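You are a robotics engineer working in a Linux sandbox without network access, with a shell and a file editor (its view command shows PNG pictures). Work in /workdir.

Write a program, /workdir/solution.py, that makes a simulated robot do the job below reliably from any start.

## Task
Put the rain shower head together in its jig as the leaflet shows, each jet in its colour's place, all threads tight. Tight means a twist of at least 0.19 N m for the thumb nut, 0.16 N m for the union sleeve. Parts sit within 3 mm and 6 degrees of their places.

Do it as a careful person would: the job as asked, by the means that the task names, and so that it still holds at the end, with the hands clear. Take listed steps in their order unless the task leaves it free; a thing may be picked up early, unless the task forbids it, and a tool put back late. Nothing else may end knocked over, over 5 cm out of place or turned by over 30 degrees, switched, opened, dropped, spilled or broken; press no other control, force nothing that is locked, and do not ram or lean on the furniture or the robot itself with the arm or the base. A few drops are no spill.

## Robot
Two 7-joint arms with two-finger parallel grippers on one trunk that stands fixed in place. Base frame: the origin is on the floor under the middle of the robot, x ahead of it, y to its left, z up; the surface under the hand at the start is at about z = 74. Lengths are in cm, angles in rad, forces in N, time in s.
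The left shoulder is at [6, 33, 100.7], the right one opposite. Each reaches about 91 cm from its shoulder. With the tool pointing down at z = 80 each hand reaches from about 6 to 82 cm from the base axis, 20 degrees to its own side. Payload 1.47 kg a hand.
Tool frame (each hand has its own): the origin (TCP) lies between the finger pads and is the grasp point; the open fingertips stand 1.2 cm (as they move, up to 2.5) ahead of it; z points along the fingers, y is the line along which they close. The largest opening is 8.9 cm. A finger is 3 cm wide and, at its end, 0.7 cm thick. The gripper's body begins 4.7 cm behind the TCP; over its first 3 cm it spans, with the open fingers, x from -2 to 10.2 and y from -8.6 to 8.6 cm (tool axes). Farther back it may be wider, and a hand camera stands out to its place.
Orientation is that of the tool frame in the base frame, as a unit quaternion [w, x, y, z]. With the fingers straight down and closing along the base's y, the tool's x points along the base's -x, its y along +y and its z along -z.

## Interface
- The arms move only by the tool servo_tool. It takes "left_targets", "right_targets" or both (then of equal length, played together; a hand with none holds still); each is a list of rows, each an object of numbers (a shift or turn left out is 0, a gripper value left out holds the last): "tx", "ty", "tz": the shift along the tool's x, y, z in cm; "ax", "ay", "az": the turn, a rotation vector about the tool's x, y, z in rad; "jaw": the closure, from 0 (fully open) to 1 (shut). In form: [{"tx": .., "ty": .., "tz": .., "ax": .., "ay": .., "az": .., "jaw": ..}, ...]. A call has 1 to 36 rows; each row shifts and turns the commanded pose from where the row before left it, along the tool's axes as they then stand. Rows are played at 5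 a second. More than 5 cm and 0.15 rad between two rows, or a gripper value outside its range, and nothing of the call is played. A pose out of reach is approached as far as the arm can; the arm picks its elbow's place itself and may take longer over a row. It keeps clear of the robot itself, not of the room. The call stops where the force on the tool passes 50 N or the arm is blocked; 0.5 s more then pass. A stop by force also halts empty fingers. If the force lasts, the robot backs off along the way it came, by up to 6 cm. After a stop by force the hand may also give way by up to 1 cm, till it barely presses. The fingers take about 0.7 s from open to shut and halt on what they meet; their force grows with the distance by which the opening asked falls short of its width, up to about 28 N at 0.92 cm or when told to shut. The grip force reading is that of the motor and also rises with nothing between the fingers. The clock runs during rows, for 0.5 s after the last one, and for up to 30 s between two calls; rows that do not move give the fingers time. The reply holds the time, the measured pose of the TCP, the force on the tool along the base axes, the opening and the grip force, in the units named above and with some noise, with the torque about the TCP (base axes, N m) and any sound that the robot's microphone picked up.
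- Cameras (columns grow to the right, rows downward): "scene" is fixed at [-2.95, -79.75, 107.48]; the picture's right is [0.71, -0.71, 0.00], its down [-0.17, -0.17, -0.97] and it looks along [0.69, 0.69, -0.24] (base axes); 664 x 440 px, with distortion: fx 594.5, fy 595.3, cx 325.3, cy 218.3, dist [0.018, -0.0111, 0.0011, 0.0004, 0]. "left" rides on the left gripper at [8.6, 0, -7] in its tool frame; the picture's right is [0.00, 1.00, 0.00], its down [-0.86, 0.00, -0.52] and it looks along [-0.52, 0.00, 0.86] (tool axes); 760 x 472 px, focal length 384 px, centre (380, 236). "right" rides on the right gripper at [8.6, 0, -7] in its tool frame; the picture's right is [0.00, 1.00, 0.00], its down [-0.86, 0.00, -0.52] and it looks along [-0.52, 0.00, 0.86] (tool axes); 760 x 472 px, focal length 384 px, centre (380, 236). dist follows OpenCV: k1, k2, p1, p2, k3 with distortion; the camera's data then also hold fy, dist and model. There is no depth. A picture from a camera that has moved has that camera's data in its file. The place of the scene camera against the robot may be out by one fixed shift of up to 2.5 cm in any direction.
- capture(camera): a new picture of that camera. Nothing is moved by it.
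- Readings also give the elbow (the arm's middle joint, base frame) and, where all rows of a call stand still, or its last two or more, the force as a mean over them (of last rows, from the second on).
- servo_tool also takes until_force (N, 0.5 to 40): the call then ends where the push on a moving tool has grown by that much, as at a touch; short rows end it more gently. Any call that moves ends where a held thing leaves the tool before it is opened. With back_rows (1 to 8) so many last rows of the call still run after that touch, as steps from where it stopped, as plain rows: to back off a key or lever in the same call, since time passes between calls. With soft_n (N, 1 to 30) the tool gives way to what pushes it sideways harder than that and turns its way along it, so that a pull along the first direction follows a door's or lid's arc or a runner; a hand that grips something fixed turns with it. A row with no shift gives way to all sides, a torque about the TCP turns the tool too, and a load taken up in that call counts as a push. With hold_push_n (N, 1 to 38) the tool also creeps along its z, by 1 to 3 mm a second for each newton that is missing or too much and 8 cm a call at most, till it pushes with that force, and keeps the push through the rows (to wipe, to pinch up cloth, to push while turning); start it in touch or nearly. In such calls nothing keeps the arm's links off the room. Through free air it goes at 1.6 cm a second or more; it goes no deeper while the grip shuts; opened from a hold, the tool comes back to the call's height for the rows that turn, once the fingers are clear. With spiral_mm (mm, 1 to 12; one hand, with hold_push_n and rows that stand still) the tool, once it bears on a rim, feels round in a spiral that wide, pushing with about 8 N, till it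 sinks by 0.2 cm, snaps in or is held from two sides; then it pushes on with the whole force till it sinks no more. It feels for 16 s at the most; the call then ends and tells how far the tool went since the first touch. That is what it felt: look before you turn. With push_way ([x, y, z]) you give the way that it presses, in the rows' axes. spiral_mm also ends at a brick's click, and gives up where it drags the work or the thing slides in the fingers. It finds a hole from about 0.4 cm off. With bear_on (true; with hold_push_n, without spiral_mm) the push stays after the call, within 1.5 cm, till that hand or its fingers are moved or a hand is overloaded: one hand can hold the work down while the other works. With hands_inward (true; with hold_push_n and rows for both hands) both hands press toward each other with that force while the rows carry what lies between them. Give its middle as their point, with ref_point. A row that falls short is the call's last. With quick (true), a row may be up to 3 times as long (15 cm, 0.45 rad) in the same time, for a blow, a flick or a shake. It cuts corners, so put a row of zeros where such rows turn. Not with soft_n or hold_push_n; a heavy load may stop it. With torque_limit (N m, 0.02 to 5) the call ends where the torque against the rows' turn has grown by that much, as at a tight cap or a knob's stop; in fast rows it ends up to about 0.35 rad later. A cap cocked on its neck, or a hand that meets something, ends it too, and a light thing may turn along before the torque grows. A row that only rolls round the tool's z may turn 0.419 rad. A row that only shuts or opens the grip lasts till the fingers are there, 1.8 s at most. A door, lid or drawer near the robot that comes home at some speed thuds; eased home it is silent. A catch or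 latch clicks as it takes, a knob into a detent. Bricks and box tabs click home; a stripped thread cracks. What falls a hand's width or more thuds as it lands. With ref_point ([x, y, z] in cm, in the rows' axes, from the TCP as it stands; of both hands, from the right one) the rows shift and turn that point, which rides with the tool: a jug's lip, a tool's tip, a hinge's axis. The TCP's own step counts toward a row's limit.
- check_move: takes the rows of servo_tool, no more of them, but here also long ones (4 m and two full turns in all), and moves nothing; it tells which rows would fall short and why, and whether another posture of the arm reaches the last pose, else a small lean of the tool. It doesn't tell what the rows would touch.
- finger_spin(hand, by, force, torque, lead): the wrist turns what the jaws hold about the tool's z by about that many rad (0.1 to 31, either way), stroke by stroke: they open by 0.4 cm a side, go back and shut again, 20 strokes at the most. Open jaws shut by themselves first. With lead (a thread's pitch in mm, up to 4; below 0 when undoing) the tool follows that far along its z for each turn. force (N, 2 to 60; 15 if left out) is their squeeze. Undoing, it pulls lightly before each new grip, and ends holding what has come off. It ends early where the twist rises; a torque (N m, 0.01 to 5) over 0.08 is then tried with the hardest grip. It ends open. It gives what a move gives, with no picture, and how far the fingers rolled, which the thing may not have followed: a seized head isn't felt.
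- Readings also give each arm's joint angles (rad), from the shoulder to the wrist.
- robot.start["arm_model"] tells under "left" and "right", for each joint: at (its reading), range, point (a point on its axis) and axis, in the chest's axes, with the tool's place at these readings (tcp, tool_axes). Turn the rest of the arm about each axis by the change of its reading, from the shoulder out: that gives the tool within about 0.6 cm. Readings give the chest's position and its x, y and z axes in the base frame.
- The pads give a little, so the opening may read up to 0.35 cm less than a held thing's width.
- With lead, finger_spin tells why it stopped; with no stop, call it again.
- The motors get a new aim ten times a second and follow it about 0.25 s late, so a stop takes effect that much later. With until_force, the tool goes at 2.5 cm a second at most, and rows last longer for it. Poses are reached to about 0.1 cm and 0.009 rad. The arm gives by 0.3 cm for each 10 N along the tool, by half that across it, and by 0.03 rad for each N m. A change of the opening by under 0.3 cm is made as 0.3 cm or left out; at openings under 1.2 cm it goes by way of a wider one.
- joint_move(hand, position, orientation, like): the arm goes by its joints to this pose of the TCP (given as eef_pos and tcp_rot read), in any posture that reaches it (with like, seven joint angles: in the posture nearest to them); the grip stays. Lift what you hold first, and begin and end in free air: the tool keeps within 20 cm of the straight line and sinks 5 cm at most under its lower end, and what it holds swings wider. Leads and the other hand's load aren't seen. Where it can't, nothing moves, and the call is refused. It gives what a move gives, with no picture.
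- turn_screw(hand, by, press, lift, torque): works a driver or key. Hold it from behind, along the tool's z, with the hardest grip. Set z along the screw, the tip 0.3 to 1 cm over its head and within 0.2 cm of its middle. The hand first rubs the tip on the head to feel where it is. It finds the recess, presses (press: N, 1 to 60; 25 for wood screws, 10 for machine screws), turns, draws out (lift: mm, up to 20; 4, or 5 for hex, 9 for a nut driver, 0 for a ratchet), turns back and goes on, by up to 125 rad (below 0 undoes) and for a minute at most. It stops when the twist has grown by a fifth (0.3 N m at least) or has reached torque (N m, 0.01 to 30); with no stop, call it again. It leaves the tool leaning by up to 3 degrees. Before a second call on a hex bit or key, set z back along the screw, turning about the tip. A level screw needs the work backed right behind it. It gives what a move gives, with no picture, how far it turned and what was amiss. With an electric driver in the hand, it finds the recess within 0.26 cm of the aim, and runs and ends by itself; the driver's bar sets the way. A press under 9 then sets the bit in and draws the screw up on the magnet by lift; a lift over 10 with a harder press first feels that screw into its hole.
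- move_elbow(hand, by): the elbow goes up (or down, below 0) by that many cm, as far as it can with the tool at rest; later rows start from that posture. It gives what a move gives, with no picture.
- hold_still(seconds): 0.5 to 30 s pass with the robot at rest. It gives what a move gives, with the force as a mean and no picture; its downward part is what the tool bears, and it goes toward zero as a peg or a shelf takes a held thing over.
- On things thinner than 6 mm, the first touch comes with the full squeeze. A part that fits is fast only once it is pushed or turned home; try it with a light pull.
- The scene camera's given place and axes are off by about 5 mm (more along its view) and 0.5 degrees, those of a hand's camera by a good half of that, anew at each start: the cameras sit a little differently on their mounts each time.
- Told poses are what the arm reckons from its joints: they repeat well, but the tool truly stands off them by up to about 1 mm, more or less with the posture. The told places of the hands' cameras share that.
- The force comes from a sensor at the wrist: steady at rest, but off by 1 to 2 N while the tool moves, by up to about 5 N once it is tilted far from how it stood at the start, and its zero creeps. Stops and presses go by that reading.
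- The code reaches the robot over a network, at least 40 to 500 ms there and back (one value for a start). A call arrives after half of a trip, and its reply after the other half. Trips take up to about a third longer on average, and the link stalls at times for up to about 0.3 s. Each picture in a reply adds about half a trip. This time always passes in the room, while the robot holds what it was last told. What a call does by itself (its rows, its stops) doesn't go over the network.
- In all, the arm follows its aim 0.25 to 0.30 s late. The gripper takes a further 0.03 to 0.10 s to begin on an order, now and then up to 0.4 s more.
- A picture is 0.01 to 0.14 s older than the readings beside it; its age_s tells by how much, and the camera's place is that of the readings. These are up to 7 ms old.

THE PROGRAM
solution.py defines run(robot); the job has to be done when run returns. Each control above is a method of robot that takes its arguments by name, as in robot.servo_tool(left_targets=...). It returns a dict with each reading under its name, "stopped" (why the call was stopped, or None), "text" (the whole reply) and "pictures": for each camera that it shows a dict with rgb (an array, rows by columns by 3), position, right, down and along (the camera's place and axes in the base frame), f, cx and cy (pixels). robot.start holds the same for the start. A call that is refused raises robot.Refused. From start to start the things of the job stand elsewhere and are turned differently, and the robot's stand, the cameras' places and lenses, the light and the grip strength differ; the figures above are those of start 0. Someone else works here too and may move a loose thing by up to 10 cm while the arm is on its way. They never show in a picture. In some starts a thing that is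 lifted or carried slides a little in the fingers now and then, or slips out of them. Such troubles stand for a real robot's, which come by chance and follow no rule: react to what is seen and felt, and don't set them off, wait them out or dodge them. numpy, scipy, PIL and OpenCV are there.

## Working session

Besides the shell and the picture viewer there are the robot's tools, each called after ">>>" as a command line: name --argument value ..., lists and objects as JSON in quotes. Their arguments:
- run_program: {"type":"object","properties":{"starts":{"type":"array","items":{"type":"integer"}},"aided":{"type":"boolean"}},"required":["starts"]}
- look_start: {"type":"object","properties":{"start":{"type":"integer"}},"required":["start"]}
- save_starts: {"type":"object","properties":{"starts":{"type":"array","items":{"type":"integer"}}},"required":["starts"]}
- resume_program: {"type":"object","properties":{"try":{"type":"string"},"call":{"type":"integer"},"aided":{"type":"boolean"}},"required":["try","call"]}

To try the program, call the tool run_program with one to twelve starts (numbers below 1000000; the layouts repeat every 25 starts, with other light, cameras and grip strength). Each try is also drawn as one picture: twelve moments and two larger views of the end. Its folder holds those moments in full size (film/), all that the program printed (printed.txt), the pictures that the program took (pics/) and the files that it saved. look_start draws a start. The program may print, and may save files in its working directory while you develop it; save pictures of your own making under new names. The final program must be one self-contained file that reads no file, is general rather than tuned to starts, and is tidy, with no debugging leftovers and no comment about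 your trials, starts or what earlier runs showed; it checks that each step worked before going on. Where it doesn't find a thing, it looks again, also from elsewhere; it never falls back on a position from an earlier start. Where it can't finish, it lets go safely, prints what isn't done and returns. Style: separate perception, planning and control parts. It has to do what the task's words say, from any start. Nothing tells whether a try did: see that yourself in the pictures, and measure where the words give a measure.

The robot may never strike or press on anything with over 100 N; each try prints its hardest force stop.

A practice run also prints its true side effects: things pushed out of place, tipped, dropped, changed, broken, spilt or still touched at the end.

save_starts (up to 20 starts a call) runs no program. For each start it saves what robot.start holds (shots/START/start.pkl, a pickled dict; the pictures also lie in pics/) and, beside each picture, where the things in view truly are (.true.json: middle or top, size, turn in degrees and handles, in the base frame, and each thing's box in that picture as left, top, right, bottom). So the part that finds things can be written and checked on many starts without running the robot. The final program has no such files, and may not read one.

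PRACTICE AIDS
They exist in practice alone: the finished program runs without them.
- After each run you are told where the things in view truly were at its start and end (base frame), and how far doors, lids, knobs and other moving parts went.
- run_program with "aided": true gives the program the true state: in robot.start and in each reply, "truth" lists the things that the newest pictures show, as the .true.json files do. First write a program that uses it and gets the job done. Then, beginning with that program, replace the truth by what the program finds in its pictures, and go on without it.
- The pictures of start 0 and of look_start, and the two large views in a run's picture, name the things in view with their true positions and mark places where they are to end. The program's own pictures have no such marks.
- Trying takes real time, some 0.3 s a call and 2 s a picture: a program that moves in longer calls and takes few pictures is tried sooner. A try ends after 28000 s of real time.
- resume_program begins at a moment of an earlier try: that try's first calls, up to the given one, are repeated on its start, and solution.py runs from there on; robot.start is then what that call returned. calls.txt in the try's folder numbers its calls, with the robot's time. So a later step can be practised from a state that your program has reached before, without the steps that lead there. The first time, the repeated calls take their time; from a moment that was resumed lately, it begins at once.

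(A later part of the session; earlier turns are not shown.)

```bash
cd /workdir && cat src/3_scene.py src/4_planning.py
```

```text
def block(middle, yaw, half_x, half_y, radius, top):
    """An obstacle: a rectangle, grown by radius, that reaches from the table up to top."""
    return [middle[0], middle[1], yaw, half_x, half_y, radius, top]


def frame_blocks(pose, middle, half_width, height):
    walls = pose(middle * heading(np.arange(4) * 90 * DEG) + height * UP)
    return [block(wall, pose.yaw + i * 90 * DEG, half_width, middle + half_width, 0, wall[2])
            for i, wall in enumerate(walls)]


def blocks_of(thing):
    shape, pose = thing.shape, thing.pose
    if shape is SEAL:
        return frame_blocks(pose, SEAL_WALL, shape.half - SEAL_WALL, shape.height)
    if shape is COVER:
        face = pose @ Pose(shape.height * UP)
        return [block(face.p, pose.yaw, shape.half, shape.half, 0, face.p[2])] + blocks_of(Thing(SPIGOT, face))
    if thing.upright:
        sections = shape.sections + ([(shape.ball[0], 0, sum(shape.ball))] if shape.ball else [])
        return [block(pose.p, 0, 0, 0, r, pose.p[2] + z1) for r, _, z1 in sections]
    return [block(thing.middle, bearing(pose.axis), max(0, shape.height / 2 - 0.7) * np.sin(pose.tilt), 0,
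                  shape.radius, thing.middle[2] + shape.depth(np.pi - pose.tilt))]


def plan_distance(points, blocks):
    """The distance, seen from above, from each point (rows) to each block (columns)."""
    x, y, yaw, half_x, half_y, radius, _ = np.reshape(blocks, (-1, 7)).T
    dx, dy = points[:, :1] - x, points[:, 1:2] - y
    u = abs(dx * np.cos(yaw) + dy * np.sin(yaw)) - half_x
    v = abs(dy * np.cos(yaw) - dx * np.sin(yaw)) - half_y
    return np.hypot(np.maximum(u, 0), np.maximum(v, 0)) + np.minimum(np.maximum(u, v), 0) - radius


class Scene:
    """What is known of the table and the things on it."""

    def __init__(self, views, plate, leaflet):
        self.plate, self.leaflet = plate, leaflet
        self.inland = cv2.distanceTransform(np.pad(find_table(views), 1), cv2.DIST_L2, 3)[1:-1, 1:-1] * CELL
        self.loose, self.built, self.clutter = [], [], []

    def note_clutter(self, views):
        """Takes what else lies on the table for obstacles."""
        cells = xyz(MAP_X, MAP_Y, TABLE_Z).reshape(-1, 3)
        known = np.minimum(plan_distance(cells, self.blocks()).min(1), self.leaflet_distance(cells) - 6)
        bare = (known.reshape(MAP_X.shape) > 0.5) & (self.inland > 2)
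        self.clutter = [block(middle, yaw, *half, 0, TABLE_Z + 1.7) for middle, yaw, half in find_clutter(views, bare)]

    def blocks(self, without=()):
        plate = self.plate
        found = [block(plate.p, plate.yaw, JIG_HALF, JIG_HALF, 0, plate.p[2])] + self.clutter
        found += frame_blocks(plate, JIG_HALF - 0.95, 0.95, RIM_HEIGHT)
        found += [block(foot, 0, 0, 0, STUD.radius, foot[2] + STUD.height) for foot in plate(STUD_FEET)]
        found += [b for thing in self.loose + self.built if thing not in without for b in blocks_of(thing)]
        return np.array(found)

    def leaflet_distance(self, points):
        u, v, w = self.leaflet.inverse()(points).T
        return np.max([w * np.cos(LEAFLET_SLOPE) - u * np.sin(LEAFLET_SLOPE), w - LEAFLET_HEIGHT,
                       abs(v) - LEAFLET_HALF - 0.5], axis=0)

    def from_edge(self, point):
        """How far the point lies inside the table's edge."""
        cell = np.round((point[:2] - [MAP_X[0, 0], MAP_Y[0, 0]]) / CELL).astype(int)
        return self.inland[tuple(np.clip(cell, 0, np.array(MAP_X.shape) - 1))]

    def floors(self):
        """The blocks that are wide enough for a part to lie on."""
        return [b for b in self.blocks() if min(b[3:5]) > 2]

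    def floor_at(self, point):
        return max([TABLE_Z] + [b[6] for b in self.floors() if plan_distance(point[None], b) < 0])

    def missing(self, shape):
        return KIT.get(shape, 1) - sum(thing.shape is shape for thing in self.loose + self.built)

    def has_room(self, point, gap):
        """Whether a small part can be there: on the table, and gap or more from other small things."""
        narrow = [b for b in self.blocks() if min(b[3:5]) < 0.5]
        return (self.from_edge(point) > 1 and self.leaflet_distance(point[None])[0] > 0
                and plan_distance(point[None], narrow).min() > gap)

    def take_stock(self, views):
        """Adds the missing parts that the views show."""
        for shape in (SEAL, COVER):
            if self.missing(shape):
                self._admit([find_flat(shape, views, TABLE_Z)], LIKELY)
        for finder, score in ((find_standing, SURE), (find_fallen, LIKELY)):
            self._admit([finder(shape, spot, floor, best_views(views, spot))
                         for shape in KIT if self.missing(shape)
                         for spot, floor in self._candidates(shape, views)], score)

    def _candidates(self, shape, views):
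        for floor in {TABLE_Z} | {b[6] for b in self.floors()}:
            for spot in spots(views, shape.colour, floor + min(0.7 * shape.height, 2.2)):
                if self.floor_at(spot) == floor and self.has_room(spot, 0.5) and best_views(views, spot):
                    yield spot, floor

    def _admit(self, things, score):
        for thing in sorted(things, key=lambda thing: -thing.score):
            fits = thing.shape not in KIT or self.has_room(thing.middle, 0.5)
            if thing.score > score and fits and self.missing(thing.shape):
                self.loose.append(thing)


# =============================================================================
# Planning
# =============================================================================

FINGERS_DOWN = np.diag([1.0, -1.0, -1.0])
WRIST_TO_TCP, WRIST_OFFSET, ARM_REACH = 24.7, 7.6, 63.3
YAW_RANGE = 145 * DEG       # of the wrist, either way from the direction in which the arm points
HAND_BALLS = np.array([[0, -3, -8.5, 3.5], [0, 3, -8.5, 3.5], [0, 0, -13, 5], [0, 0, -19, 5], [0, 0, -25, 5.5],
                       [5, 0, -9.5, 2], [8.6, -2, -7.6, 2.9], [8.6, 2, -7.6, 2.9]])
GRIP_MARGIN, RELEASE_MARGIN = 1.5, 0.9      # of the opening over a part's width
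LOOK_HEIGHT = 5.0
FREE_SPEED, CARRY_SPEED = 4.8, 3.2          # cm a row
TURN_SPEED, ROLL_SPEED = 0.14, 0.41         # rad a row
TRAVEL_LEVEL = TABLE_Z + BALL_JOINT.height + 0.4   # nothing loose on the table is as high


@dataclass(eq=False)
class Seat:
    """The place of one part in the shower head."""
    shape: object
    foot: np.ndarray        # in the face plate's frame
    entry: float            # how far it sinks from the first possible touch
    torque: float = 0.0     # from which its thread is tight
    screw: float = 0.0      # how far that thread draws it in from foot

    def pose(self, scene):
        return scene.plate @ Pose(self.foot)


def leaflet_steps():
    """The seats in the order of the leaflet; like parts go in from left to right."""
    spigot_top = RIM_HEIGHT + COVER.height + SPIGOT.height
    limiter = spigot_top - 0.7
    ball = limiter + LIMITER.height - 0.55
    pipe_top, sleeve = ball + BALL_JOINT.height, spigot_top - 0.35
    jets = sorted(zip(JET_FOR_HOLE, HOLES), key=lambda pair: -pair[1][1])
    studs = sorted(STUD_FEET, key=lambda foot: -foot[1])
    return ([Seat(shape, hole - 0.55 * UP, 0.55) for shape, hole in jets]
            + [Seat(SEAL, 0 * UP, STUD.height), Seat(COVER, RIM_HEIGHT * UP, STUD.height - RIM_HEIGHT)]
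            + [Seat(NUT, foot + (STUD.height - 0.55) * UP, 0.55, 0.19, 0.55) for foot in studs]
            + [Seat(LIMITER, limiter * UP, 0.7), Seat(BALL_JOINT, ball * UP, 0.55),
               Seat(SLEEVE, sleeve * UP, pipe_top - sleeve, 0.16, 0.45), Seat(FILTER, (pipe_top - 1.03) * UP, 1.03)])


def hand_rotation(yaw, lean, roll=0.0):
    """The tool's axes with the camera toward yaw and the fingers leaning that way from straight down."""
    return Rotation.from_euler("ZYX", [yaw, -lean, roll]).as_matrix() @ FINGERS_DOWN


def hand_angles(pose, shoulder):
    """Yaw, lean and roll of a tool pose; the yaw runs on through the wrist's whole range."""
    yaw, pitch, roll = Rotation.from_matrix(pose.R @ FINGERS_DOWN).as_euler("ZYX")
    outward = bearing(pose.p - shoulder)
    return np.array([outward + wrap(yaw - outward), -pitch, roll])


def between(start, goal, shoulder, shares):
    """Tool poses on the way from start to goal that keep the wrist within its range."""
    a, b = hand_angles(start, shoulder), hand_angles(goal, shoulder)
    return [Pose(start.p + share * (goal.p - start.p), hand_rotation(*(a + share * (b - a)))) for share in shares]


def reach_cost(shoulder, pose, strain=0.0):
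    """0 where the arm holds the tool pose with ease, infinite where it can't. A strain of 1 uses up the reserves."""
    joint = pose.p - WRIST_TO_TCP * pose.axis - shoulder
    wrist = joint - WRIST_OFFSET * unit(joint - (joint @ pose.axis) * pose.axis)
    twist = abs(wrap(pose.yaw - bearing(pose.p - shoulder)))
    lowest = shoulder[2] + joint[2] - WRIST_OFFSET * np.sin(pose.tilt)
    if (np.linalg.norm(wrist) > ARM_REACH + 0.7 * strain or np.hypot(*wrist[:2]) < 14 - 4 * strain
            or twist > YAW_RANGE + 15 * DEG * strain or lowest < TABLE_Z + 7):
        return np.inf
    crossing = max(0, -pose.p[1] * np.sign(shoulder[1]))
    return 1.5 * ramp(np.linalg.norm(wrist), ARM_REACH - 4, ARM_REACH) ** 2 + (twist / YAW_RANGE) ** 2 + crossing / 40


def hand_balls(opening):
    """Points with radii, in the tool frame, that cover the underside of the hand."""
    finger = [(x, y, 0) for x in (-1.5, -0.75, 0, 0.75, 1.5) for y in (0, 0.7)]
    finger += [(x, y, back) for x in (-1.5, 1.5) for y in (0, 0.7) for back in (1, 2, 3)]
    finger += [(x, 1.35, back) for x in (-0.6, 0.6) for back in (0.8, 2, 3.2)]
    finger += [(x, y, back) for x in (-1.9, 0, 1.9) for y, back in ((0, 4.1), (1.4, 4.2), (2.8, 5.8), (4.2, 7.5))]
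    x, y, back = np.array(finger).T
    return np.vstack([np.column_stack([x, side * (opening / 2 + y), fingertip(opening) - back, 0 * x])
                      for side in (-1, 1)] + [HAND_BALLS])


def part_balls(held):
    """The same for the underside of a held part."""
    shape = held.shape
    if shape in KIT:
        points = [circle(r, z) for r, *ends in shape.sections for z in ends]
    else:
        points = [square(half, 0)[::2] for half in ((shape.half, 6, 4, 2) if shape is COVER else (shape.half,))]
    return np.insert(held.pose(np.vstack(points)[:, :3]), 3, 0, axis=1)


class Room:
    """The free space round the things of a scene."""

    def __init__(self, scene, without=()):
        self.scene, self.blocks = scene, scene.blocks(without)

    def clearance(self, pose, balls):
        """The least gap of the balls at pose. Heights are well known, so gaps in height count fourfold."""
        points, radii = pose(balls[:, :3]), balls[:, 3:]
        near = self.blocks[plan_distance(pose.p[None], self.blocks)[0] < 20]
        over = 4 * (points[:, 2:] - radii - near[:, 6])
        gaps = np.maximum(plan_distance(points, near) - radii, over)
        return min(gaps.min(initial=np.inf), 4 * (points[:, 2:] - radii - TABLE_Z).min(),
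                   (self.scene.leaflet_distance(points) - 1.3 * radii[:, 0]).min())

    def cost(self, shoulder, pose, balls):
        """How awkward it is to bring the hand down to pose; infinite where it can't be done."""
        cost = max(reach_cost(shoulder, pose), reach_cost(shoulder, pose.raised(8)))
        if cost == np.inf:
            return cost
        gap = self.clearance(pose, balls)
        return cost + 2.5 * ramp(gap, 0.8, 0.15) ** 2 if gap > 0.15 else np.inf

    def lift_clear(self, pose, balls):
        while self.clearance(pose.raised(-0.6), balls) < 0.8:
            pose = pose.raised(0.5)
        return pose

    def route(self, shoulder, start, goal, balls):
        """The corners of a low way from start to goal that passes over everything, or None."""
        ends = [pose.raised(max(0, TRAVEL_LEVEL - (pose(balls[:, :3])[:, 2] - balls[:, 3]).min())) for pose in (start, goal)]
        lowest = min(end.p[2] for end in ends)
        ways = sorted(itertools.product(np.arange(0, 26, 1.0), (0, 10, 20)), key=lambda way: way[0] + 0.7 * way[1])
        for rise, retreat in ways:
            tops = [end.raised(max(0, lowest + rise - end.p[2])) for end in ends]
            way = [tops[0], *(top.shifted([-retreat, 0, 0]) for top in tops if retreat), tops[1]]
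            if all(self._passable(shoulder, a, b, balls) for a, b in zip(way, way[1:])):
                return way + [goal]
        return None

    def _passable(self, shoulder, start, goal, balls):
        swing = abs(hand_angles(start, shoulder) - hand_angles(goal, shoulder)).sum()
        steps = int(np.linalg.norm(goal.p - start.p) / 1.5 + swing / 0.15) + 2
        return all(reach_cost(shoulder, pose, 1.0) < np.inf and self.clearance(pose.raised(-1.0), balls) > 1.2
                   for pose in between(start, goal, shoulder, np.linspace(0, 1, steps)))


def pinch(point, under, rotation, width):
    """The tool pose that takes point between the pads, their lowest corner this far under it."""
    lean = np.arcsin(rotation[2, 0])
    aside = -0.6 * np.clip(lean / (25 * DEG), -1, 1)
    depth = np.clip((under - (1.5 - abs(aside)) * abs(np.sin(lean))) / np.cos(lean), -0.4, 1.0)
    return Pose(point - rotation @ [aside, 0, fingertip(width) - depth], rotation)


@dataclass
class Move:
    """A way to take a part with one arm and put it somewhere."""
    cost: float
    arm: object
    pick: Pose
    place: Pose
    width: float


YAWS = np.arange(-180, 180, 15) * DEG


def grips(thing, floor, leans):
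    """Yields the tool poses, with the width between the pads, in which the thing can be gripped."""
    shape, pose, hold = thing.shape, thing.pose, thing.shape.hold
    if shape is SEAL:
        for wall, side, lean in itertools.product(np.arange(4) * 90 * DEG, (-90 * DEG, 90 * DEG), leans):
            point = SEAL_WALL * heading(wall) + hold.pinch * UP
            yield pose @ pinch(point, hold.pinch - hold.lowest, hand_rotation(wall + side, lean), hold.width), hold.width
    elif shape is COVER or thing.upright:
        for yaw, lean in itertools.product(YAWS, leans):
            yield pose @ pinch(hold.pinch * UP, hold.pinch - hold.lowest, hand_rotation(yaw, lean), hold.width), hold.width
    else:
        radius, z0, z1 = max(shape.sections)
        point = pose(UP * (hold.pinch if z0 < hold.pinch < z1 else (z0 + z1) / 2))
        yaws = YAWS if pose.tilt > 170 * DEG else bearing(pose.axis) + np.array([0, np.pi])
        for yaw, lean in itertools.product(yaws, leans):
            yield pinch(point, min(1.1, point[2] - floor - 0.17), hand_rotation(yaw, lean), 2 * radius), 2 * radius


def set_down(held, middle, yaw, tilt=0.0):
    """The tool pose, its camera toward yaw, that has the held part's middle at middle and its top
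    leaning that way by tilt."""
    up = held.pose.axis
    sideways = unit(np.array([0, -1.0, 0]) + up[1] * up)
    R = turn(yaw * UP) @ turn([0, tilt, 0]) @ np.array([np.cross(sideways, up), sideways, up])
    return Pose(middle - R @ held.middle, R)


def seated_poses(held, goal):
    """The tool poses that have the held part at goal, or turned there in a way that makes no difference."""
    if held.shape in KIT:
        return [set_down(held, goal(held.shape.middle), yaw) for yaw in YAWS]
    return [goal.turned(quarter * 90 * DEG * UP, goal.p) @ held.pose.inverse() for quarter in range(4)]


def aligned(held, tool, goal):
    """The tool pose next to tool that has the held part at goal."""
    if held.shape in KIT:
        return set_down(held, goal(held.shape.middle), bearing(np.cross(UP, tool.R[:, 1])))
    return max(seated_poses(held, goal), key=lambda pose: np.trace(pose.R.T @ tool.R))


def hook_poses(held, place):
    """The way in for the seal frame, which shrinks in a grip: tipped, its far wall goes
    down behind the far studs, is drawn against them, and is laid level round all four."""
    seal = place @ held.pose
    across = place.R[:, 1] * np.sign(place.R[:, 1] @ (seal.p - place.p))
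    wall = seal.p - SEAL_WALL * across
    tipped = place.turned(7 * DEG * np.cross(UP, across), wall)
    over = STUD.height + 0.35
    return [tipped.raised(over + 2.5).shifted(3.5 * across), tipped.raised(over).shifted(3.5 * across),
            tipped.raised(over), place.raised(1.3)]


def pick_options(room, arms, thing, leans):
    """Yields cost, arm, tool pose, width and the part as held, for each way to pick the thing up."""
    for pose, width in grips(thing, room.scene.floor_at(thing.middle), leans):
        for arm in arms:
            cost = room.cost(arm.shoulder, pose, hand_balls(width + GRIP_MARGIN))
            if cost < np.inf:
                yield cost, arm, pose, width, Thing(thing.shape, pose.inverse() @ thing.pose)


def cheapest_picks(room, arms, thing, leans):
    """Of the picks that leave the part alike in the same hand, the cheapest."""
    best = {}
    for option in sorted(pick_options(room, arms, thing, leans), key=lambda option: option[0]):
        _, arm, _, _, held = option
        attitude = held.pose.axis if thing.shape in KIT else held.pose.R.ravel()
        best.setdefault((arm, *np.round(attitude * 20 + 0.25)), option)
    return list(best.values())


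def plan_fitting(scene, arms, thing, seat):
    """The best move that takes the thing straight to its seat, or None."""
    room, moves = Room(scene, [thing]), []
    righting = thing.shape in KIT and not thing.upright
    if righting and thing.shape not in (BALL_JOINT, FILTER):
        return None
    leans = np.array([-28, -20, -10, 0] if righting else [0, 10, 20, 28, 36]) * DEG
    for cost, arm, pick, width, held in cheapest_picks(room, arms, thing, leans):
        balls = hand_balls(width + RELEASE_MARGIN)
        for place in seated_poses(held, seat.pose(scene)):
            if thing.shape is SEAL and room.clearance(hook_poses(held, place)[1], part_balls(held)) < 0.2:
                continue
            total = cost + room.cost(arm.shoulder, place, balls) + abs(np.pi - place.tilt) / (30 * DEG)
            moves.append(Move(total, arm, pick, place, width))
    return cheapest(moves)


def cheapest(moves):
    return min((move for move in moves if move.cost < np.inf), key=lambda move: move.cost, default=None)


def free_spots(room, shape, near):
    """A few bare places on the table with room for the shape, the handiest first."""
    scene = room.scene
    size = shape.height / 2 + 2.5 if shape in KIT else 1.42 * shape.half + 0.5
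    cells = xyz(MAP_X, MAP_Y, TABLE_Z)[::5, ::5][scene.inland[::5, ::5] > size + 3]
    gap = np.minimum(plan_distance(cells, room.blocks).min(1), scene.leaflet_distance(cells) - 3) - size
    cost = np.linalg.norm(cells[:, :2] - near[:2], axis=1) - 4 * np.minimum(gap, 4)
    chosen = []
    for cell in cells[gap > 0][np.argsort(cost[gap > 0])]:
        if len(chosen) < 6 and all(flat_distance(cell, other) > 9 for other in chosen):
            chosen.append(cell)
    return chosen


def put_down_options(room, arm, held, width, spots, tilts):
    """Yields cost and tool pose for each way to leave the held part at one of the spots."""
    shape, balls = held.shape, hand_balls(width + GRIP_MARGIN)
    for (rank, spot), tilt, yaw in itertools.product(enumerate(spots), tilts, YAWS[8:17:2]):
        depth = shape.depth(tilt) if shape in KIT else shape.middle[2]
        place = set_down(held, spot + depth * UP, yaw, tilt)
        yield room.cost(arm.shoulder, place, balls) + 4 * tilt + 0.4 * rank, place


def resting_tilts(shape):
    """The tilts at which a part may be let go: those from which it falls on its foot, and lying."""
    return [0.0, *np.arange(4 * DEG, shape.steady, 4 * DEG), min(shape.rests)] if shape in KIT else [0.0]


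def plan_put_down(scene, arm):
    """The best move that leaves the held part on the table, or None."""
    room, shape = Room(scene), arm.held.shape
    spots = free_spots(room, shape, arm.pose.p + [-10, 12 * arm.sign, 0])
    return cheapest(Move(cost, arm, arm.pose, place, arm.opening)
                    for cost, place in put_down_options(room, arm, arm.held, arm.opening, spots, resting_tilts(shape)))


def plan_regrip(scene, arms, thing, seat):
    """The best move that leaves the thing on the table in a handier place or attitude, or None."""
    room = Room(scene, [thing])
    handy = np.array([min(scene.plate.p[0] - 10, 55), seat.pose(scene).p[1] + 0.3 * thing.middle[1], TABLE_Z])
    spots = free_spots(room, thing.shape, handy)
    tilts = [0.0] if thing.upright else resting_tilts(thing.shape)
    picks = cheapest_picks(room, arms, thing, np.array([-28, -15, 0, 15, 30, 42, 54]) * DEG)
    return cheapest(Move(cost + more + abs(np.pi - pick.tilt), arm, pick, place, width)
                    for cost, arm, pick, width, held in picks
                    for more, place in put_down_options(room, arm, held, width, spots, tilts))


@dataclass
class Stroke:
    """How an arm turns a threaded part: from the first yaw, clockwise, to the last."""
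    merit: float
    arm: object
    lean: float
    first: float
    last: float

    def pose(self, thing, yaw):
        """The tool pose at this yaw; it sinks a little along the stroke, as the thread does."""
        hold = thing.shape.hold
        point = thing.pose.p + (hold.pinch + 0.2 * ramp(yaw, self.last, self.first + 0.01)) * UP
        return pinch(point, hold.pinch - hold.lowest, hand_rotation(yaw, self.lean), hold.width)

    def arc(self, thing, start, end):
        """Tool poses, a row apart, from one yaw to another."""
        count = int(abs(end - start) / (TURN_SPEED if self.lean else ROLL_SPEED)) + 2
        return [self.pose(thing, yaw) for yaw in np.linspace(start, end, count)]


def plan_stroke(scene, arms, thing):
    """The stroke that turns the thing fast and with ease, or None."""
    room = Room(scene, [other for other in scene.built if other.shape in KIT and flat_distance(other.middle, thing.middle) < 1])
    balls, strokes = hand_balls(thing.shape.hold.width + RELEASE_MARGIN), []
    for arm, lean in itertools.product(arms, np.array([0, 12, 20, 28, 36, 44]) * DEG):
        yaws = bearing(thing.pose.p - arm.shoulder) + np.arange(140, -141, -10) * DEG * (0.5 if lean else 1)
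        poses = [Stroke(0, arm, lean, yaw, yaw).pose(thing, yaw) for yaw in yaws]
        usable = [reach_cost(arm.shoulder, pose.shifted(1.5 * unit(pose.p - arm.shoulder))) < np.inf
                  and room.clearance(pose, balls) > 0.5 for pose in poses]
        for ok, run in itertools.groupby(zip(usable, yaws), key=lambda pair: pair[0]):
            run = [yaw for _, yaw in run]
            sweep = run[0] - run[-1]
            if ok and sweep > 25 * DEG:
                pace = sweep / (5 + sweep * (3 if lean else 1))
                ease = 1 - 0.7 * lean - flat_distance(arm.shoulder, thing.pose.p) / 400
                strokes.append(Stroke(pace * ease, arm, lean, run[0], run[-1]))
    return max(strokes, key=lambda stroke: stroke.merit, default=None)


def sighting(tool, point, height=0.0):
    """The tool pose, shifted level, from which the camera shows point in its middle column,
    this far (in focal lengths) over the picture's middle."""
    camera = tool @ CAMERA_IN_TOOL
    ray = camera.R @ [0, -height, 1]
    return tool.shifted(point - camera.p - ray * (point[2] - camera.p[2]) / ray[2])


def viewpoints(scene, arm, point, height, count):
    """Up to count tool poses, this high over point, that show it from sides as different as can be."""
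    room, balls = Room(scene), hand_balls(0)
    poses = [sighting(Pose(point + height * UP, hand_rotation(yaw, lean * DEG)), point, 0.15)
             for yaw in YAWS[::2] for lean in (0, 15, 30, 45)]
    options = [(room.cost(arm.shoulder, pose, balls), pose) for pose in poses if room.clearance(pose, balls) > 1.5]
    options = [(cost, pose, unit(pose(CAMERA_IN_TOOL.p) - point)) for cost, pose in options if cost < np.inf]
    chosen = []
    while options and len(chosen) < count:
        def worth(option):
            spread = [np.linalg.norm(option[2] - other[2]) + 0.3 * abs(wrap(option[1].yaw - other[1].yaw))
                      for other in chosen]
            return min(spread, default=0) - 0.3 * option[0]
        chosen.append(options.pop(int(np.argmax([worth(option) for option in options]))))
    return sorted((pose for _, pose, _ in chosen), key=lambda pose: hand_angles(pose, arm.shoulder)[0])
```

```bash
cd /workdir && cat src/5_control.py src/6_job.py
```

```text
# =============================================================================
# Control
# =============================================================================

MAX_ROWS = 36
EASY_POSTURE = [0.0, 0.3, 0.0, 1.7, 0.0, 1.0, 0.0]


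class Trouble(Exception):
    """A step didn't go as planned; it may be tried again."""


class Slipped(Trouble):
    """The held part has left the fingers."""


def jaw(opening):
    return {"jaw": float(np.clip(1 - opening / MAX_OPENING, 0, 1))}


def row(start, goal):
    step = start.inverse() @ goal
    values = np.r_[step.p, Rotation.from_matrix(step.R).as_rotvec()].round(5)
    return {key: float(value) for key, value in zip(("tx", "ty", "tz", "ax", "ay", "az"), values) if value}


def eased(rows_at_full_speed):
    """The share of a way that is done after each row, with a gentle start and end."""
    for count in itertools.count(1):
        speeds = np.minimum(np.minimum(np.arange(1, count + 1) / 2, np.arange(count, 0, -1) / 3), 1)
        if speeds.sum() >= rows_at_full_speed:
            return np.cumsum(speeds) / speeds.sum()


class Arm:
    """One arm with its gripper and camera. Its poses are in the frame that both arms share."""

    def __init__(self, robot, side):
        self.robot, self.side = robot, side
        self.sign = 1 if side == "left" else -1
        self.shoulder = np.add(robot.start["chest position"], robot.start["arm_model"][side]["point"][0])
        self.rest = Pose([59, 56 * self.sign, TABLE_Z + 16], hand_rotation(20 * DEG * self.sign, 0))
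        self.camera = Camera()
        self.reading_offset = np.zeros(3)
        self.held = None        # the part between the fingers, with its pose in the tool frame
        self.read(robot.start)
        self.aim = self.pose    # where the rows played so far should have brought the tool

    def read(self, reply):
        w, x, y, z = reply[f"{self.side}_tcp_rot"]
        self.pose = Pose(reply[f"{self.side}_eef_pos"] + self.reading_offset, Rotation.from_quat([x, y, z, w]).as_matrix())
        self.force, self.torque, self.joints = (np.array(reply[f"{self.side}_{name}"])
                                                for name in ("ft_force", "torque", "joint angles"))
        self.opening = reply[f"{self.side}_gripper_width"]

    def play(self, steps, opening=None, **options):
        """Plays the steps, each a tool pose or an opening of the fingers; opening is taken on
        the way. Tells whether one of the options ended them early."""
        rows = []
        for step in steps:
            if isinstance(step, Pose):
                rows.append(row(self.aim, step))
                self.aim = step
            else:
                rows.append(jaw(step))
        if opening is not None:
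            rows[len(rows) // 2].update(jaw(opening))
        stopped = None
        while rows and not stopped:
            reply = self.robot.servo_tool(**{f"{self.side}_targets": rows[:MAX_ROWS]}, **options)
            self.read(reply)
            rows, stopped = rows[MAX_ROWS:], reply["stopped"]
        if stopped or "out of reach" in reply["text"]:
            self.aim = self.pose
        if stopped and "left the tool" in stopped:
            raise Slipped(f"it slipped out of the {self.side} hand")
        if stopped and not options:
            raise Trouble(f"the {self.side} arm {stopped}")
        return bool(stopped)

    def go(self, *goals, speed=FREE_SPEED, **options):
        """Moves through the goals. Tells whether one of the options ended the move early."""
        poses = [self.aim]
        for goal in goals:
            swing = np.linalg.norm(hand_angles(goal, self.shoulder) - hand_angles(poses[-1], self.shoulder))
            length = max(np.linalg.norm(goal.p - poses[-1].p) / speed, swing / TURN_SPEED)
            if length > 0.02 or goal is goals[-1]:
                poses += between(poses[-1], goal, self.shoulder, eased(length))
        ended_early = self.play(poses[1:], **options)
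        if not ended_early and np.linalg.norm(self.pose.p - goals[-1].p) > 1.5:
            self.aim = self.pose
            raise Trouble(f"the {self.side} arm fell short of its aim")
        return ended_early

    def trim(self):
        """In free air: takes in part of what the tool stands off its aim. The rest is chance."""
        self.aim = between(self.aim, self.pose, self.shoulder, [0.6])[0]

    def align(self, goal):
        """Moves to goal, in free air, as exactly as the arm can."""
        for _ in range(4):
            self.go(goal, speed=1.5)
            self.trim()
            if flat_distance(self.pose.p, goal.p) < 0.07 and abs(self.pose.p[2] - goal.p[2]) < 0.12:
                break

    def look(self, wait=True):
        """Takes a picture, by default once the arm has come to rest in free air."""
        if wait:
            self.play([self.aim])
            self.trim()
        view = View(self.robot.capture(camera=self.side)["pictures"][self.side], self.camera, self.opening)
        shift = view.tool.p - self.pose.p
        self.reading_offset += shift
        self.pose, self.aim = view.tool, self.aim.shifted(shift)
        return view

    def unwind(self):
        """At its rest: takes an easy posture again if joints have drifted toward their ends."""
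        if abs(self.joints[::2]).max() > 1.6:
            x, y, z, w = Rotation.from_matrix(self.rest.R).as_quat()
            self.read(self.robot.joint_move(hand=self.side, position=self.rest.raised(3).p.tolist(),
                                            orientation=[float(v) for v in (w, x, y, z)], like=EASY_POSTURE))
            self.aim = self.pose

    def push(self, force, **options):
        """Bears down with this force."""
        self.play([self.aim] * 5, hold_push_n=force, push_way=(-self.pose.R[2]).tolist(), **options)
        self.aim = self.pose

    def grip(self, width, squeeze=None):
        """Shuts the fingers on something this wide, by squeeze more than that or else with
        full force. Tells whether they met it."""
        self.play([width + 0.45, width - squeeze if squeeze else 0])
        return self.grips(width)

    def grips(self, width):
        return max(0.15, width - 0.5) < self.opening < width + 0.35

    def open(self, opening):
        self.held = None
        self.play([opening])
        self.aim = self.pose

    def twist(self, axis_point):
        """The torque on the tool about the upright line through axis_point."""
        return self.torque[2] + np.cross(self.pose.p - axis_point, self.force)[2] / 100


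# =============================================================================
# The job
# =============================================================================

ATTEMPTS = 10               # for each step of the leaflet
MOST_TURNING = 60           # rad; no thread is longer
SURVEY_HEIGHT = TABLE_Z + 27
SURVEYS = [[(47, 17), (70, 17), (72, 44), (49, 44)],        # x, and y to each arm's own side
           [(42, 33), (60, 52), (78, 30), (58, 30), (52, 4)]]


class Job:
    def __init__(self, robot):
        self.robot = robot
        self.arms = [Arm(robot, "right"), Arm(robot, "left")]
        self.to_do = leaflet_steps()
        self.scene = None

    def run(self):
        self.get_bearings()
        while self.to_do:
            seat = self.to_do[0]
            thing = self.persist(self.fit_part, seat)
            if seat.torque:
                self.persist(self.tighten, thing, seat)
            self.to_do.pop(0)
            print(f"{seat.shape.name}: fitted")

    def persist(self, step, *arguments):
        for _ in range(ATTEMPTS):
            try:
                return step(*arguments)
            except (Trouble, self.robot.Refused) as trouble:
                print(f"{self.to_do[0].shape.name}: {trouble}")
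                self.let_go()
        raise Trouble(f"gave up on the {self.to_do[0].shape.name}")

    # ---- getting about ----

    def travel(self, arm, goal, opening=None):
        """Brings the arm to goal over whatever stands between, with the other arm out of the way."""
        for other in self.arms:
            if other is not arm and flat_distance(other.pose.p, other.rest.p) > 3:
                self.retire(other)
        if not arm.held and abs(arm.joints[:5:2]).max() > 2.1:
            self.retire(arm)
        self.follow_route(arm, goal, opening)

    def retire(self, arm):
        self.follow_route(arm, arm.rest)
        arm.unwind()

    def follow_route(self, arm, goal, opening=None):
        way = [goal]
        if self.scene:
            balls = [hand_balls(arm.opening), part_balls(arm.held) if arm.held else hand_balls(opening or 0)]
            way = Room(self.scene).route(arm.shoulder, arm.pose, goal, np.vstack(balls))
        if way is None:
            raise Trouble(f"the {arm.side} arm has no clear way")
        arm.go(*way, speed=CARRY_SPEED if arm.held else FREE_SPEED, opening=opening)

    def let_go(self):
        """Empties both hands, onto the table if there is a way, and brings them to rest."""
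        for arm in self.arms:
            with suppress(Trouble, self.robot.Refused):
                move = plan_put_down(self.scene, arm) if arm.held else None
                if move:
                    self.put_down(move)
            with suppress(Trouble, self.robot.Refused):
                arm.open(arm.opening + RELEASE_MARGIN)
                self.follow_route(arm, arm.rest)
            with suppress(self.robot.Refused):
                arm.unwind()

    # ---- looking ----

    def survey(self, places):
        views = []
        for arm in self.arms:
            for x, y in places:
                self.travel(arm, Pose([x, y * arm.sign, SURVEY_HEIGHT], hand_rotation(0, 30 * DEG)), 0)
                views.append(arm.look(wait=False))
        return views

    def look_round(self, arm, point, height, count):
        views = []
        for pose in viewpoints(self.scene, arm, point, height, count):
            self.travel(arm, pose, 0)
            views.append(arm.look())
        return views

    def get_bearings(self):
        """Finds the jig, the leaflet and the parts, and calibrates the cameras on the face plate."""
        views = [View(self.robot.start["pictures"][arm.side], arm.camera, arm.opening) for arm in self.arms]
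        for arm in self.arms:
            camera_inward = Pose([56, 40 * arm.sign, TABLE_Z + 20], hand_rotation(-90 * DEG * arm.sign, 0))
            arm.go(camera_inward, arm.rest, opening=0)
        for places in SURVEYS:
            views += self.survey(places)
            plate, leaflet = find_flat(face_plate(), views, TABLE_Z + PLATE_LEVEL), find_leaflet(views)
            if plate.score > 0.2 and leaflet:
                break
        else:
            raise Trouble("the jig and its leaflet are not in sight")
        plate = plate.pose.raised(TABLE_Z + PLATE_LEVEL - plate.pose.p[2])
        self.scene = Scene(views, plate, leaflet)
        for arm in self.arms[::-1]:
            close = self.look_round(arm, plate.p, 12, 3)
            far = [view for view in views if view.camera is arm.camera and view.sees(plate(HOLES)).all()]
            own = calibrate(arm.camera, close + far, plate)
            if match(face_plate(), own, close)[0] < LIKELY:
                raise Trouble(f"the {arm.side} camera doesn't make out the face plate")
            arm.camera.offset = plate.p - own.p
            self.scene.plate = Pose(plate.p, own.R)
        self.scene.take_stock(views)
        self.scene.note_clutter(views)

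    def search(self, shape, near):
        """Looks for a missing part: round the place where it was, then all over the table."""
        arm = min(self.arms, key=lambda arm: flat_distance(arm.shoulder, near))
        spot = np.array([*near[:2], TABLE_Z])
        looks = [lambda: self.look_round(arm, spot, 17, 2)]
        looks += [lambda places=places: self.survey(places) for places in SURVEYS]
        for look in looks:
            if self.scene.missing(shape):
                self.scene.take_stock(look())

    def choose(self, seat):
        """A loose part for the seat, a move for it, and whether that move ends at the seat."""
        if not any(thing.shape is seat.shape for thing in self.scene.loose):
            self.search(seat.shape, self.scene.plate.p)
        things = sorted((thing for thing in self.scene.loose if thing.shape is seat.shape),
                        key=lambda thing: (self.scene.floor_at(thing.middle) == TABLE_Z, -thing.middle[1]))
        for thing, planner in itertools.product(things, (plan_fitting, plan_regrip)):
            move = planner(self.scene, self.arms, thing, seat)
            if move:
                return thing, move, planner is plan_fitting
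        raise Trouble("there is no way to grip it" if things else "it is nowhere in sight")

    # ---- handling ----

    def pick(self, thing, move):
        """Looks at the thing from close by and grips it. Tells whether it was still there."""
        arm, shape = move.arm, thing.shape
        self.travel(arm, move.pick.raised(LOOK_HEIGHT), move.width + GRIP_MARGIN)
        seen = settle(shape, thing.pose, [arm.look()], 0.8)
        self.scene.loose.remove(thing)
        if seen.score < LIKELY:
            self.search(shape, thing.middle)
            return False
        pick = move.pick.shifted(seen.middle - thing.middle)
        if shape not in KIT or 10 * DEG < thing.pose.tilt < 170 * DEG:
            pick = seen.pose @ thing.pose.inverse() @ move.pick
        touched = arm.go(pick.raised(0.7), speed=0.5, until_force=5) or arm.go(pick, speed=0.4, until_force=5)
        if touched or not arm.grip(move.width, 0.75 if shape in JET_FOR_HOLE else None):
            arm.open(move.width + GRIP_MARGIN)
            arm.go(arm.pose.raised(LOOK_HEIGHT))
            self.search(shape, thing.middle)
            return False
        view = arm.look(wait=False)
        held = view.tool.inverse() @ seen.pose
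        held.p[1] += (pick.inverse() @ seen.pose).p[1] - held.p[1]
        axes = turn(view.tool.yaw * UP)
        seen = settle(shape, view.tool @ held, [view], 0.15, [0.15, 0.1, 0.02, 0.01, 0.02, 0.05], axes)
        arm.held = Thing(shape, view.tool.inverse() @ seen.pose, seen.score)
        return True

    def check_hold(self, arm, view):
        """Measures anew how the held part lies in the fingers, if it has slid."""
        held = arm.held
        unmoved = settle(held.shape, view.tool @ held.pose, [view], 0, [0.04] * 3 + [0.02] * 3)
        slid = find_held(held, view)
        if slid.score > unmoved.score + 0.12:
            arm.held = slid
        else:
            arm.held = Thing(held.shape, view.tool.inverse() @ unmoved.pose, unmoved.score)
        if held.shape in KIT:
            view.hide(view.tool(part_balls(arm.held)[:, :3]), 3)

    def put_down(self, move):
        arm, shape = move.arm, move.arm.held.shape
        self.travel(arm, move.place.raised(1.5))
        arm.go(move.place.raised(-0.5), speed=0.15, until_force=2)
        where = arm.pose(arm.held.middle)
        arm.open(move.width + GRIP_MARGIN)
        arm.go(arm.pose.raised(LOOK_HEIGHT), speed=1.5)
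        self.search(shape, where)

    def fit_part(self, seat):
        """Brings a part to the seat, by way of the table if it has to be gripped anew."""
        for _ in range(ATTEMPTS):
            thing, move, direct = self.choose(seat)
            if direct and seat.shape not in KIT:
                self.locate(seat, self.look_round(move.arm, self.scene.plate.p, 11, 1))
            if not self.pick(thing, move):
                continue
            try:
                if direct:
                    return self.lay_seal(move, seat) if seat.shape is SEAL else self.insert(move, seat)
                self.put_down(move)
            except Slipped as slip:
                print(f"{seat.shape.name}: {slip}")
                where = move.arm.pose(move.arm.held.middle)
                move.arm.held = None
                move.arm.go(move.arm.pose.raised(3))
                self.search(seat.shape, where)
        raise Trouble("it doesn't come to hand")

    def locate(self, seat, views):
        """Where the seat is now: the face plate has some play in the jig."""
        scene, goal = self.scene, seat.pose(self.scene)
        if seat.shape in (*JET_FOR_HOLE, SEAL, COVER):
            filled = [i for i, hole in enumerate(scene.plate(HOLES))
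                      if any(flat_distance(hole, thing.middle) < 1 for thing in scene.built if thing.shape in KIT)]
            seen = settle(face_plate(filled), scene.plate, views, 0.4, [1, 1, 0.03, 0, 0, 0.03])
            if seen.score > 0.25:
                scene.plate = seen.pose.raised(scene.plate.p[2] - seen.pose.p[2])
                return seat.pose(scene)
        else:
            mark = {NUT: STUD_END, LIMITER: SPIGOT, BALL_JOINT: LIMITER}.get(seat.shape, PIPE_END)
            seen = settle(mark, goal.raised(seat.entry - mark.height), views, 0.5, [1, 1, 0.01, 0, 0, 0])
            if seen.score > 0.25:
                return Pose([*seen.pose.p[:2], goal.p[2]], goal.R)
        raise Trouble("its seat can't be made out")

    def insert(self, move, seat):
        arm, shape, goal = move.arm, seat.shape, seat.pose(self.scene)
        hover = move.place.raised(seat.entry + 2.5)
        if shape in KIT:
            hover = sighting(hover, goal.p + seat.entry * UP, 0.05)
        hover = Room(self.scene).lift_clear(hover, np.vstack([hand_balls(arm.opening), part_balls(arm.held)]))
        for attempt in range(4):
            self.travel(arm, hover)
            view = arm.look()
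            self.check_hold(arm, view)
            if shape in KIT:
                goal = self.locate(seat, [view])
            home = aligned(arm.held, move.place, goal)
            arm.go(home.raised(arm.pose.p[2] - home.p[2]), home.raised(seat.entry + 0.7), speed=1.5)
            arm.align(home.raised(seat.entry + 0.35))
            arm.go(home.raised(seat.entry + 0.2), home.raised(-0.4), speed=0.15, until_force=3)
            if arm.pose.p[2] - home.p[2] > 0.25:
                arm.push(4, soft_n=1)
            if arm.pose.p[2] - home.p[2] > 0.25 and attempt:
                arm.push(8, spiral_mm=3)
            if arm.pose.p[2] - home.p[2] < 0.25:
                break
        else:
            raise Trouble("it doesn't go in")
        arm.push(4 if seat.torque else 8, soft_n=1.5)
        return self.release(move, seat, goal)

    def lay_seal(self, move, seat):
        arm, goal = move.arm, seat.pose(self.scene)
        self.travel(arm, move.place.raised(seat.entry + 3))
        self.check_hold(arm, arm.look())
        home = aligned(arm.held, move.place, goal)
        over, behind, hooked, level = hook_poses(arm.held, home)
        arm.align(over)
        if arm.go(behind, speed=0.4, until_force=4) or arm.go(hooked, speed=0.4, until_force=15):
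            raise Trouble("it catches on a stud")
        arm.go(level, speed=0.3, until_force=15)
        arm.go(home.raised(-0.3), speed=0.15, until_force=5)
        return self.release(move, seat, goal)

    def release(self, move, seat, goal):
        arm, shape = move.arm, seat.shape
        arm.open(move.width + RELEASE_MARGIN)
        arm.go(arm.pose.raised(4 if shape in KIT else 9), speed=1.5)
        seen = settle(shape, goal, [arm.look()], 0.4)
        if seen.score < 0.3:
            self.search(shape, goal.p)
            raise Trouble("it isn't in its seat")
        self.scene.built.append(seen)
        return seen

    def tighten(self, thing, seat):
        """Runs the thread down in a light grip, stroke by stroke, and pulls it tight."""
        sunk = seat.pose(self.scene).p[2] - seat.screw - thing.pose.p[2]
        home = Thing(thing.shape, thing.pose.raised(sunk))
        stroke = plan_stroke(self.scene, self.arms, home)
        if not stroke:
            raise Trouble("there is no room to turn it")
        arm, width = stroke.arm, thing.shape.hold.width
        self.travel(arm, stroke.pose(home, stroke.first).raised(4.5), width + RELEASE_MARGIN)
        home.pose = settle(thing.shape, thing.pose, [arm.look()], 0.5).pose.raised(sunk)
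        if arm.go(stroke.pose(home, stroke.first), speed=0.5, until_force=5):
            raise Trouble("the fingers don't get round it")
        turned = 0
        while turned < MOST_TURNING:
            stopped = arm.play([width - 0.6] + stroke.arc(home, stroke.first, stroke.last), torque_limit=0.1)
            yaw = hand_angles(arm.pose, arm.shoulder)[0]
            turned += max(stroke.first - yaw, 0.5)
            if stopped and self.wrench(arm, home, seat.torque + 0.05) > seat.torque + 0.02:
                arm.go(arm.aim.raised(4), speed=1.5)
                thing.pose = settle(thing.shape, home.pose, [arm.look()], 0.4).pose
                print("turned", turned)
                return
            arm.play([width + RELEASE_MARGIN] + stroke.arc(home, yaw, stroke.first))
        raise Trouble("it doesn't come tight")

    @staticmethod
    def wrench(arm, thing, torque):
        """Turns the thing on in a hard grip, little by little, up to this torque. Returns the most that it bore."""
        axis, borne = thing.pose.p, []
        arm.play([0])
        while len(borne) < 7 and arm.grips(thing.shape.hold.width) and max(borne, default=0) < torque:
            arm.play([arm.aim.turned(-0.025 * UP, axis)])
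            borne.append(arm.twist(axis))
        arm.open(thing.shape.hold.width + RELEASE_MARGIN)
        return max(borne, default=0) - arm.twist(axis)


def run(robot):
    job = Job(robot)
    try:
        job.run()
    except (Trouble, robot.Refused) as trouble:
        print(f"Stopped: {trouble}. Not done: {', '.join(seat.shape.name for seat in job.to_do)}.")
    job.let_go()
```

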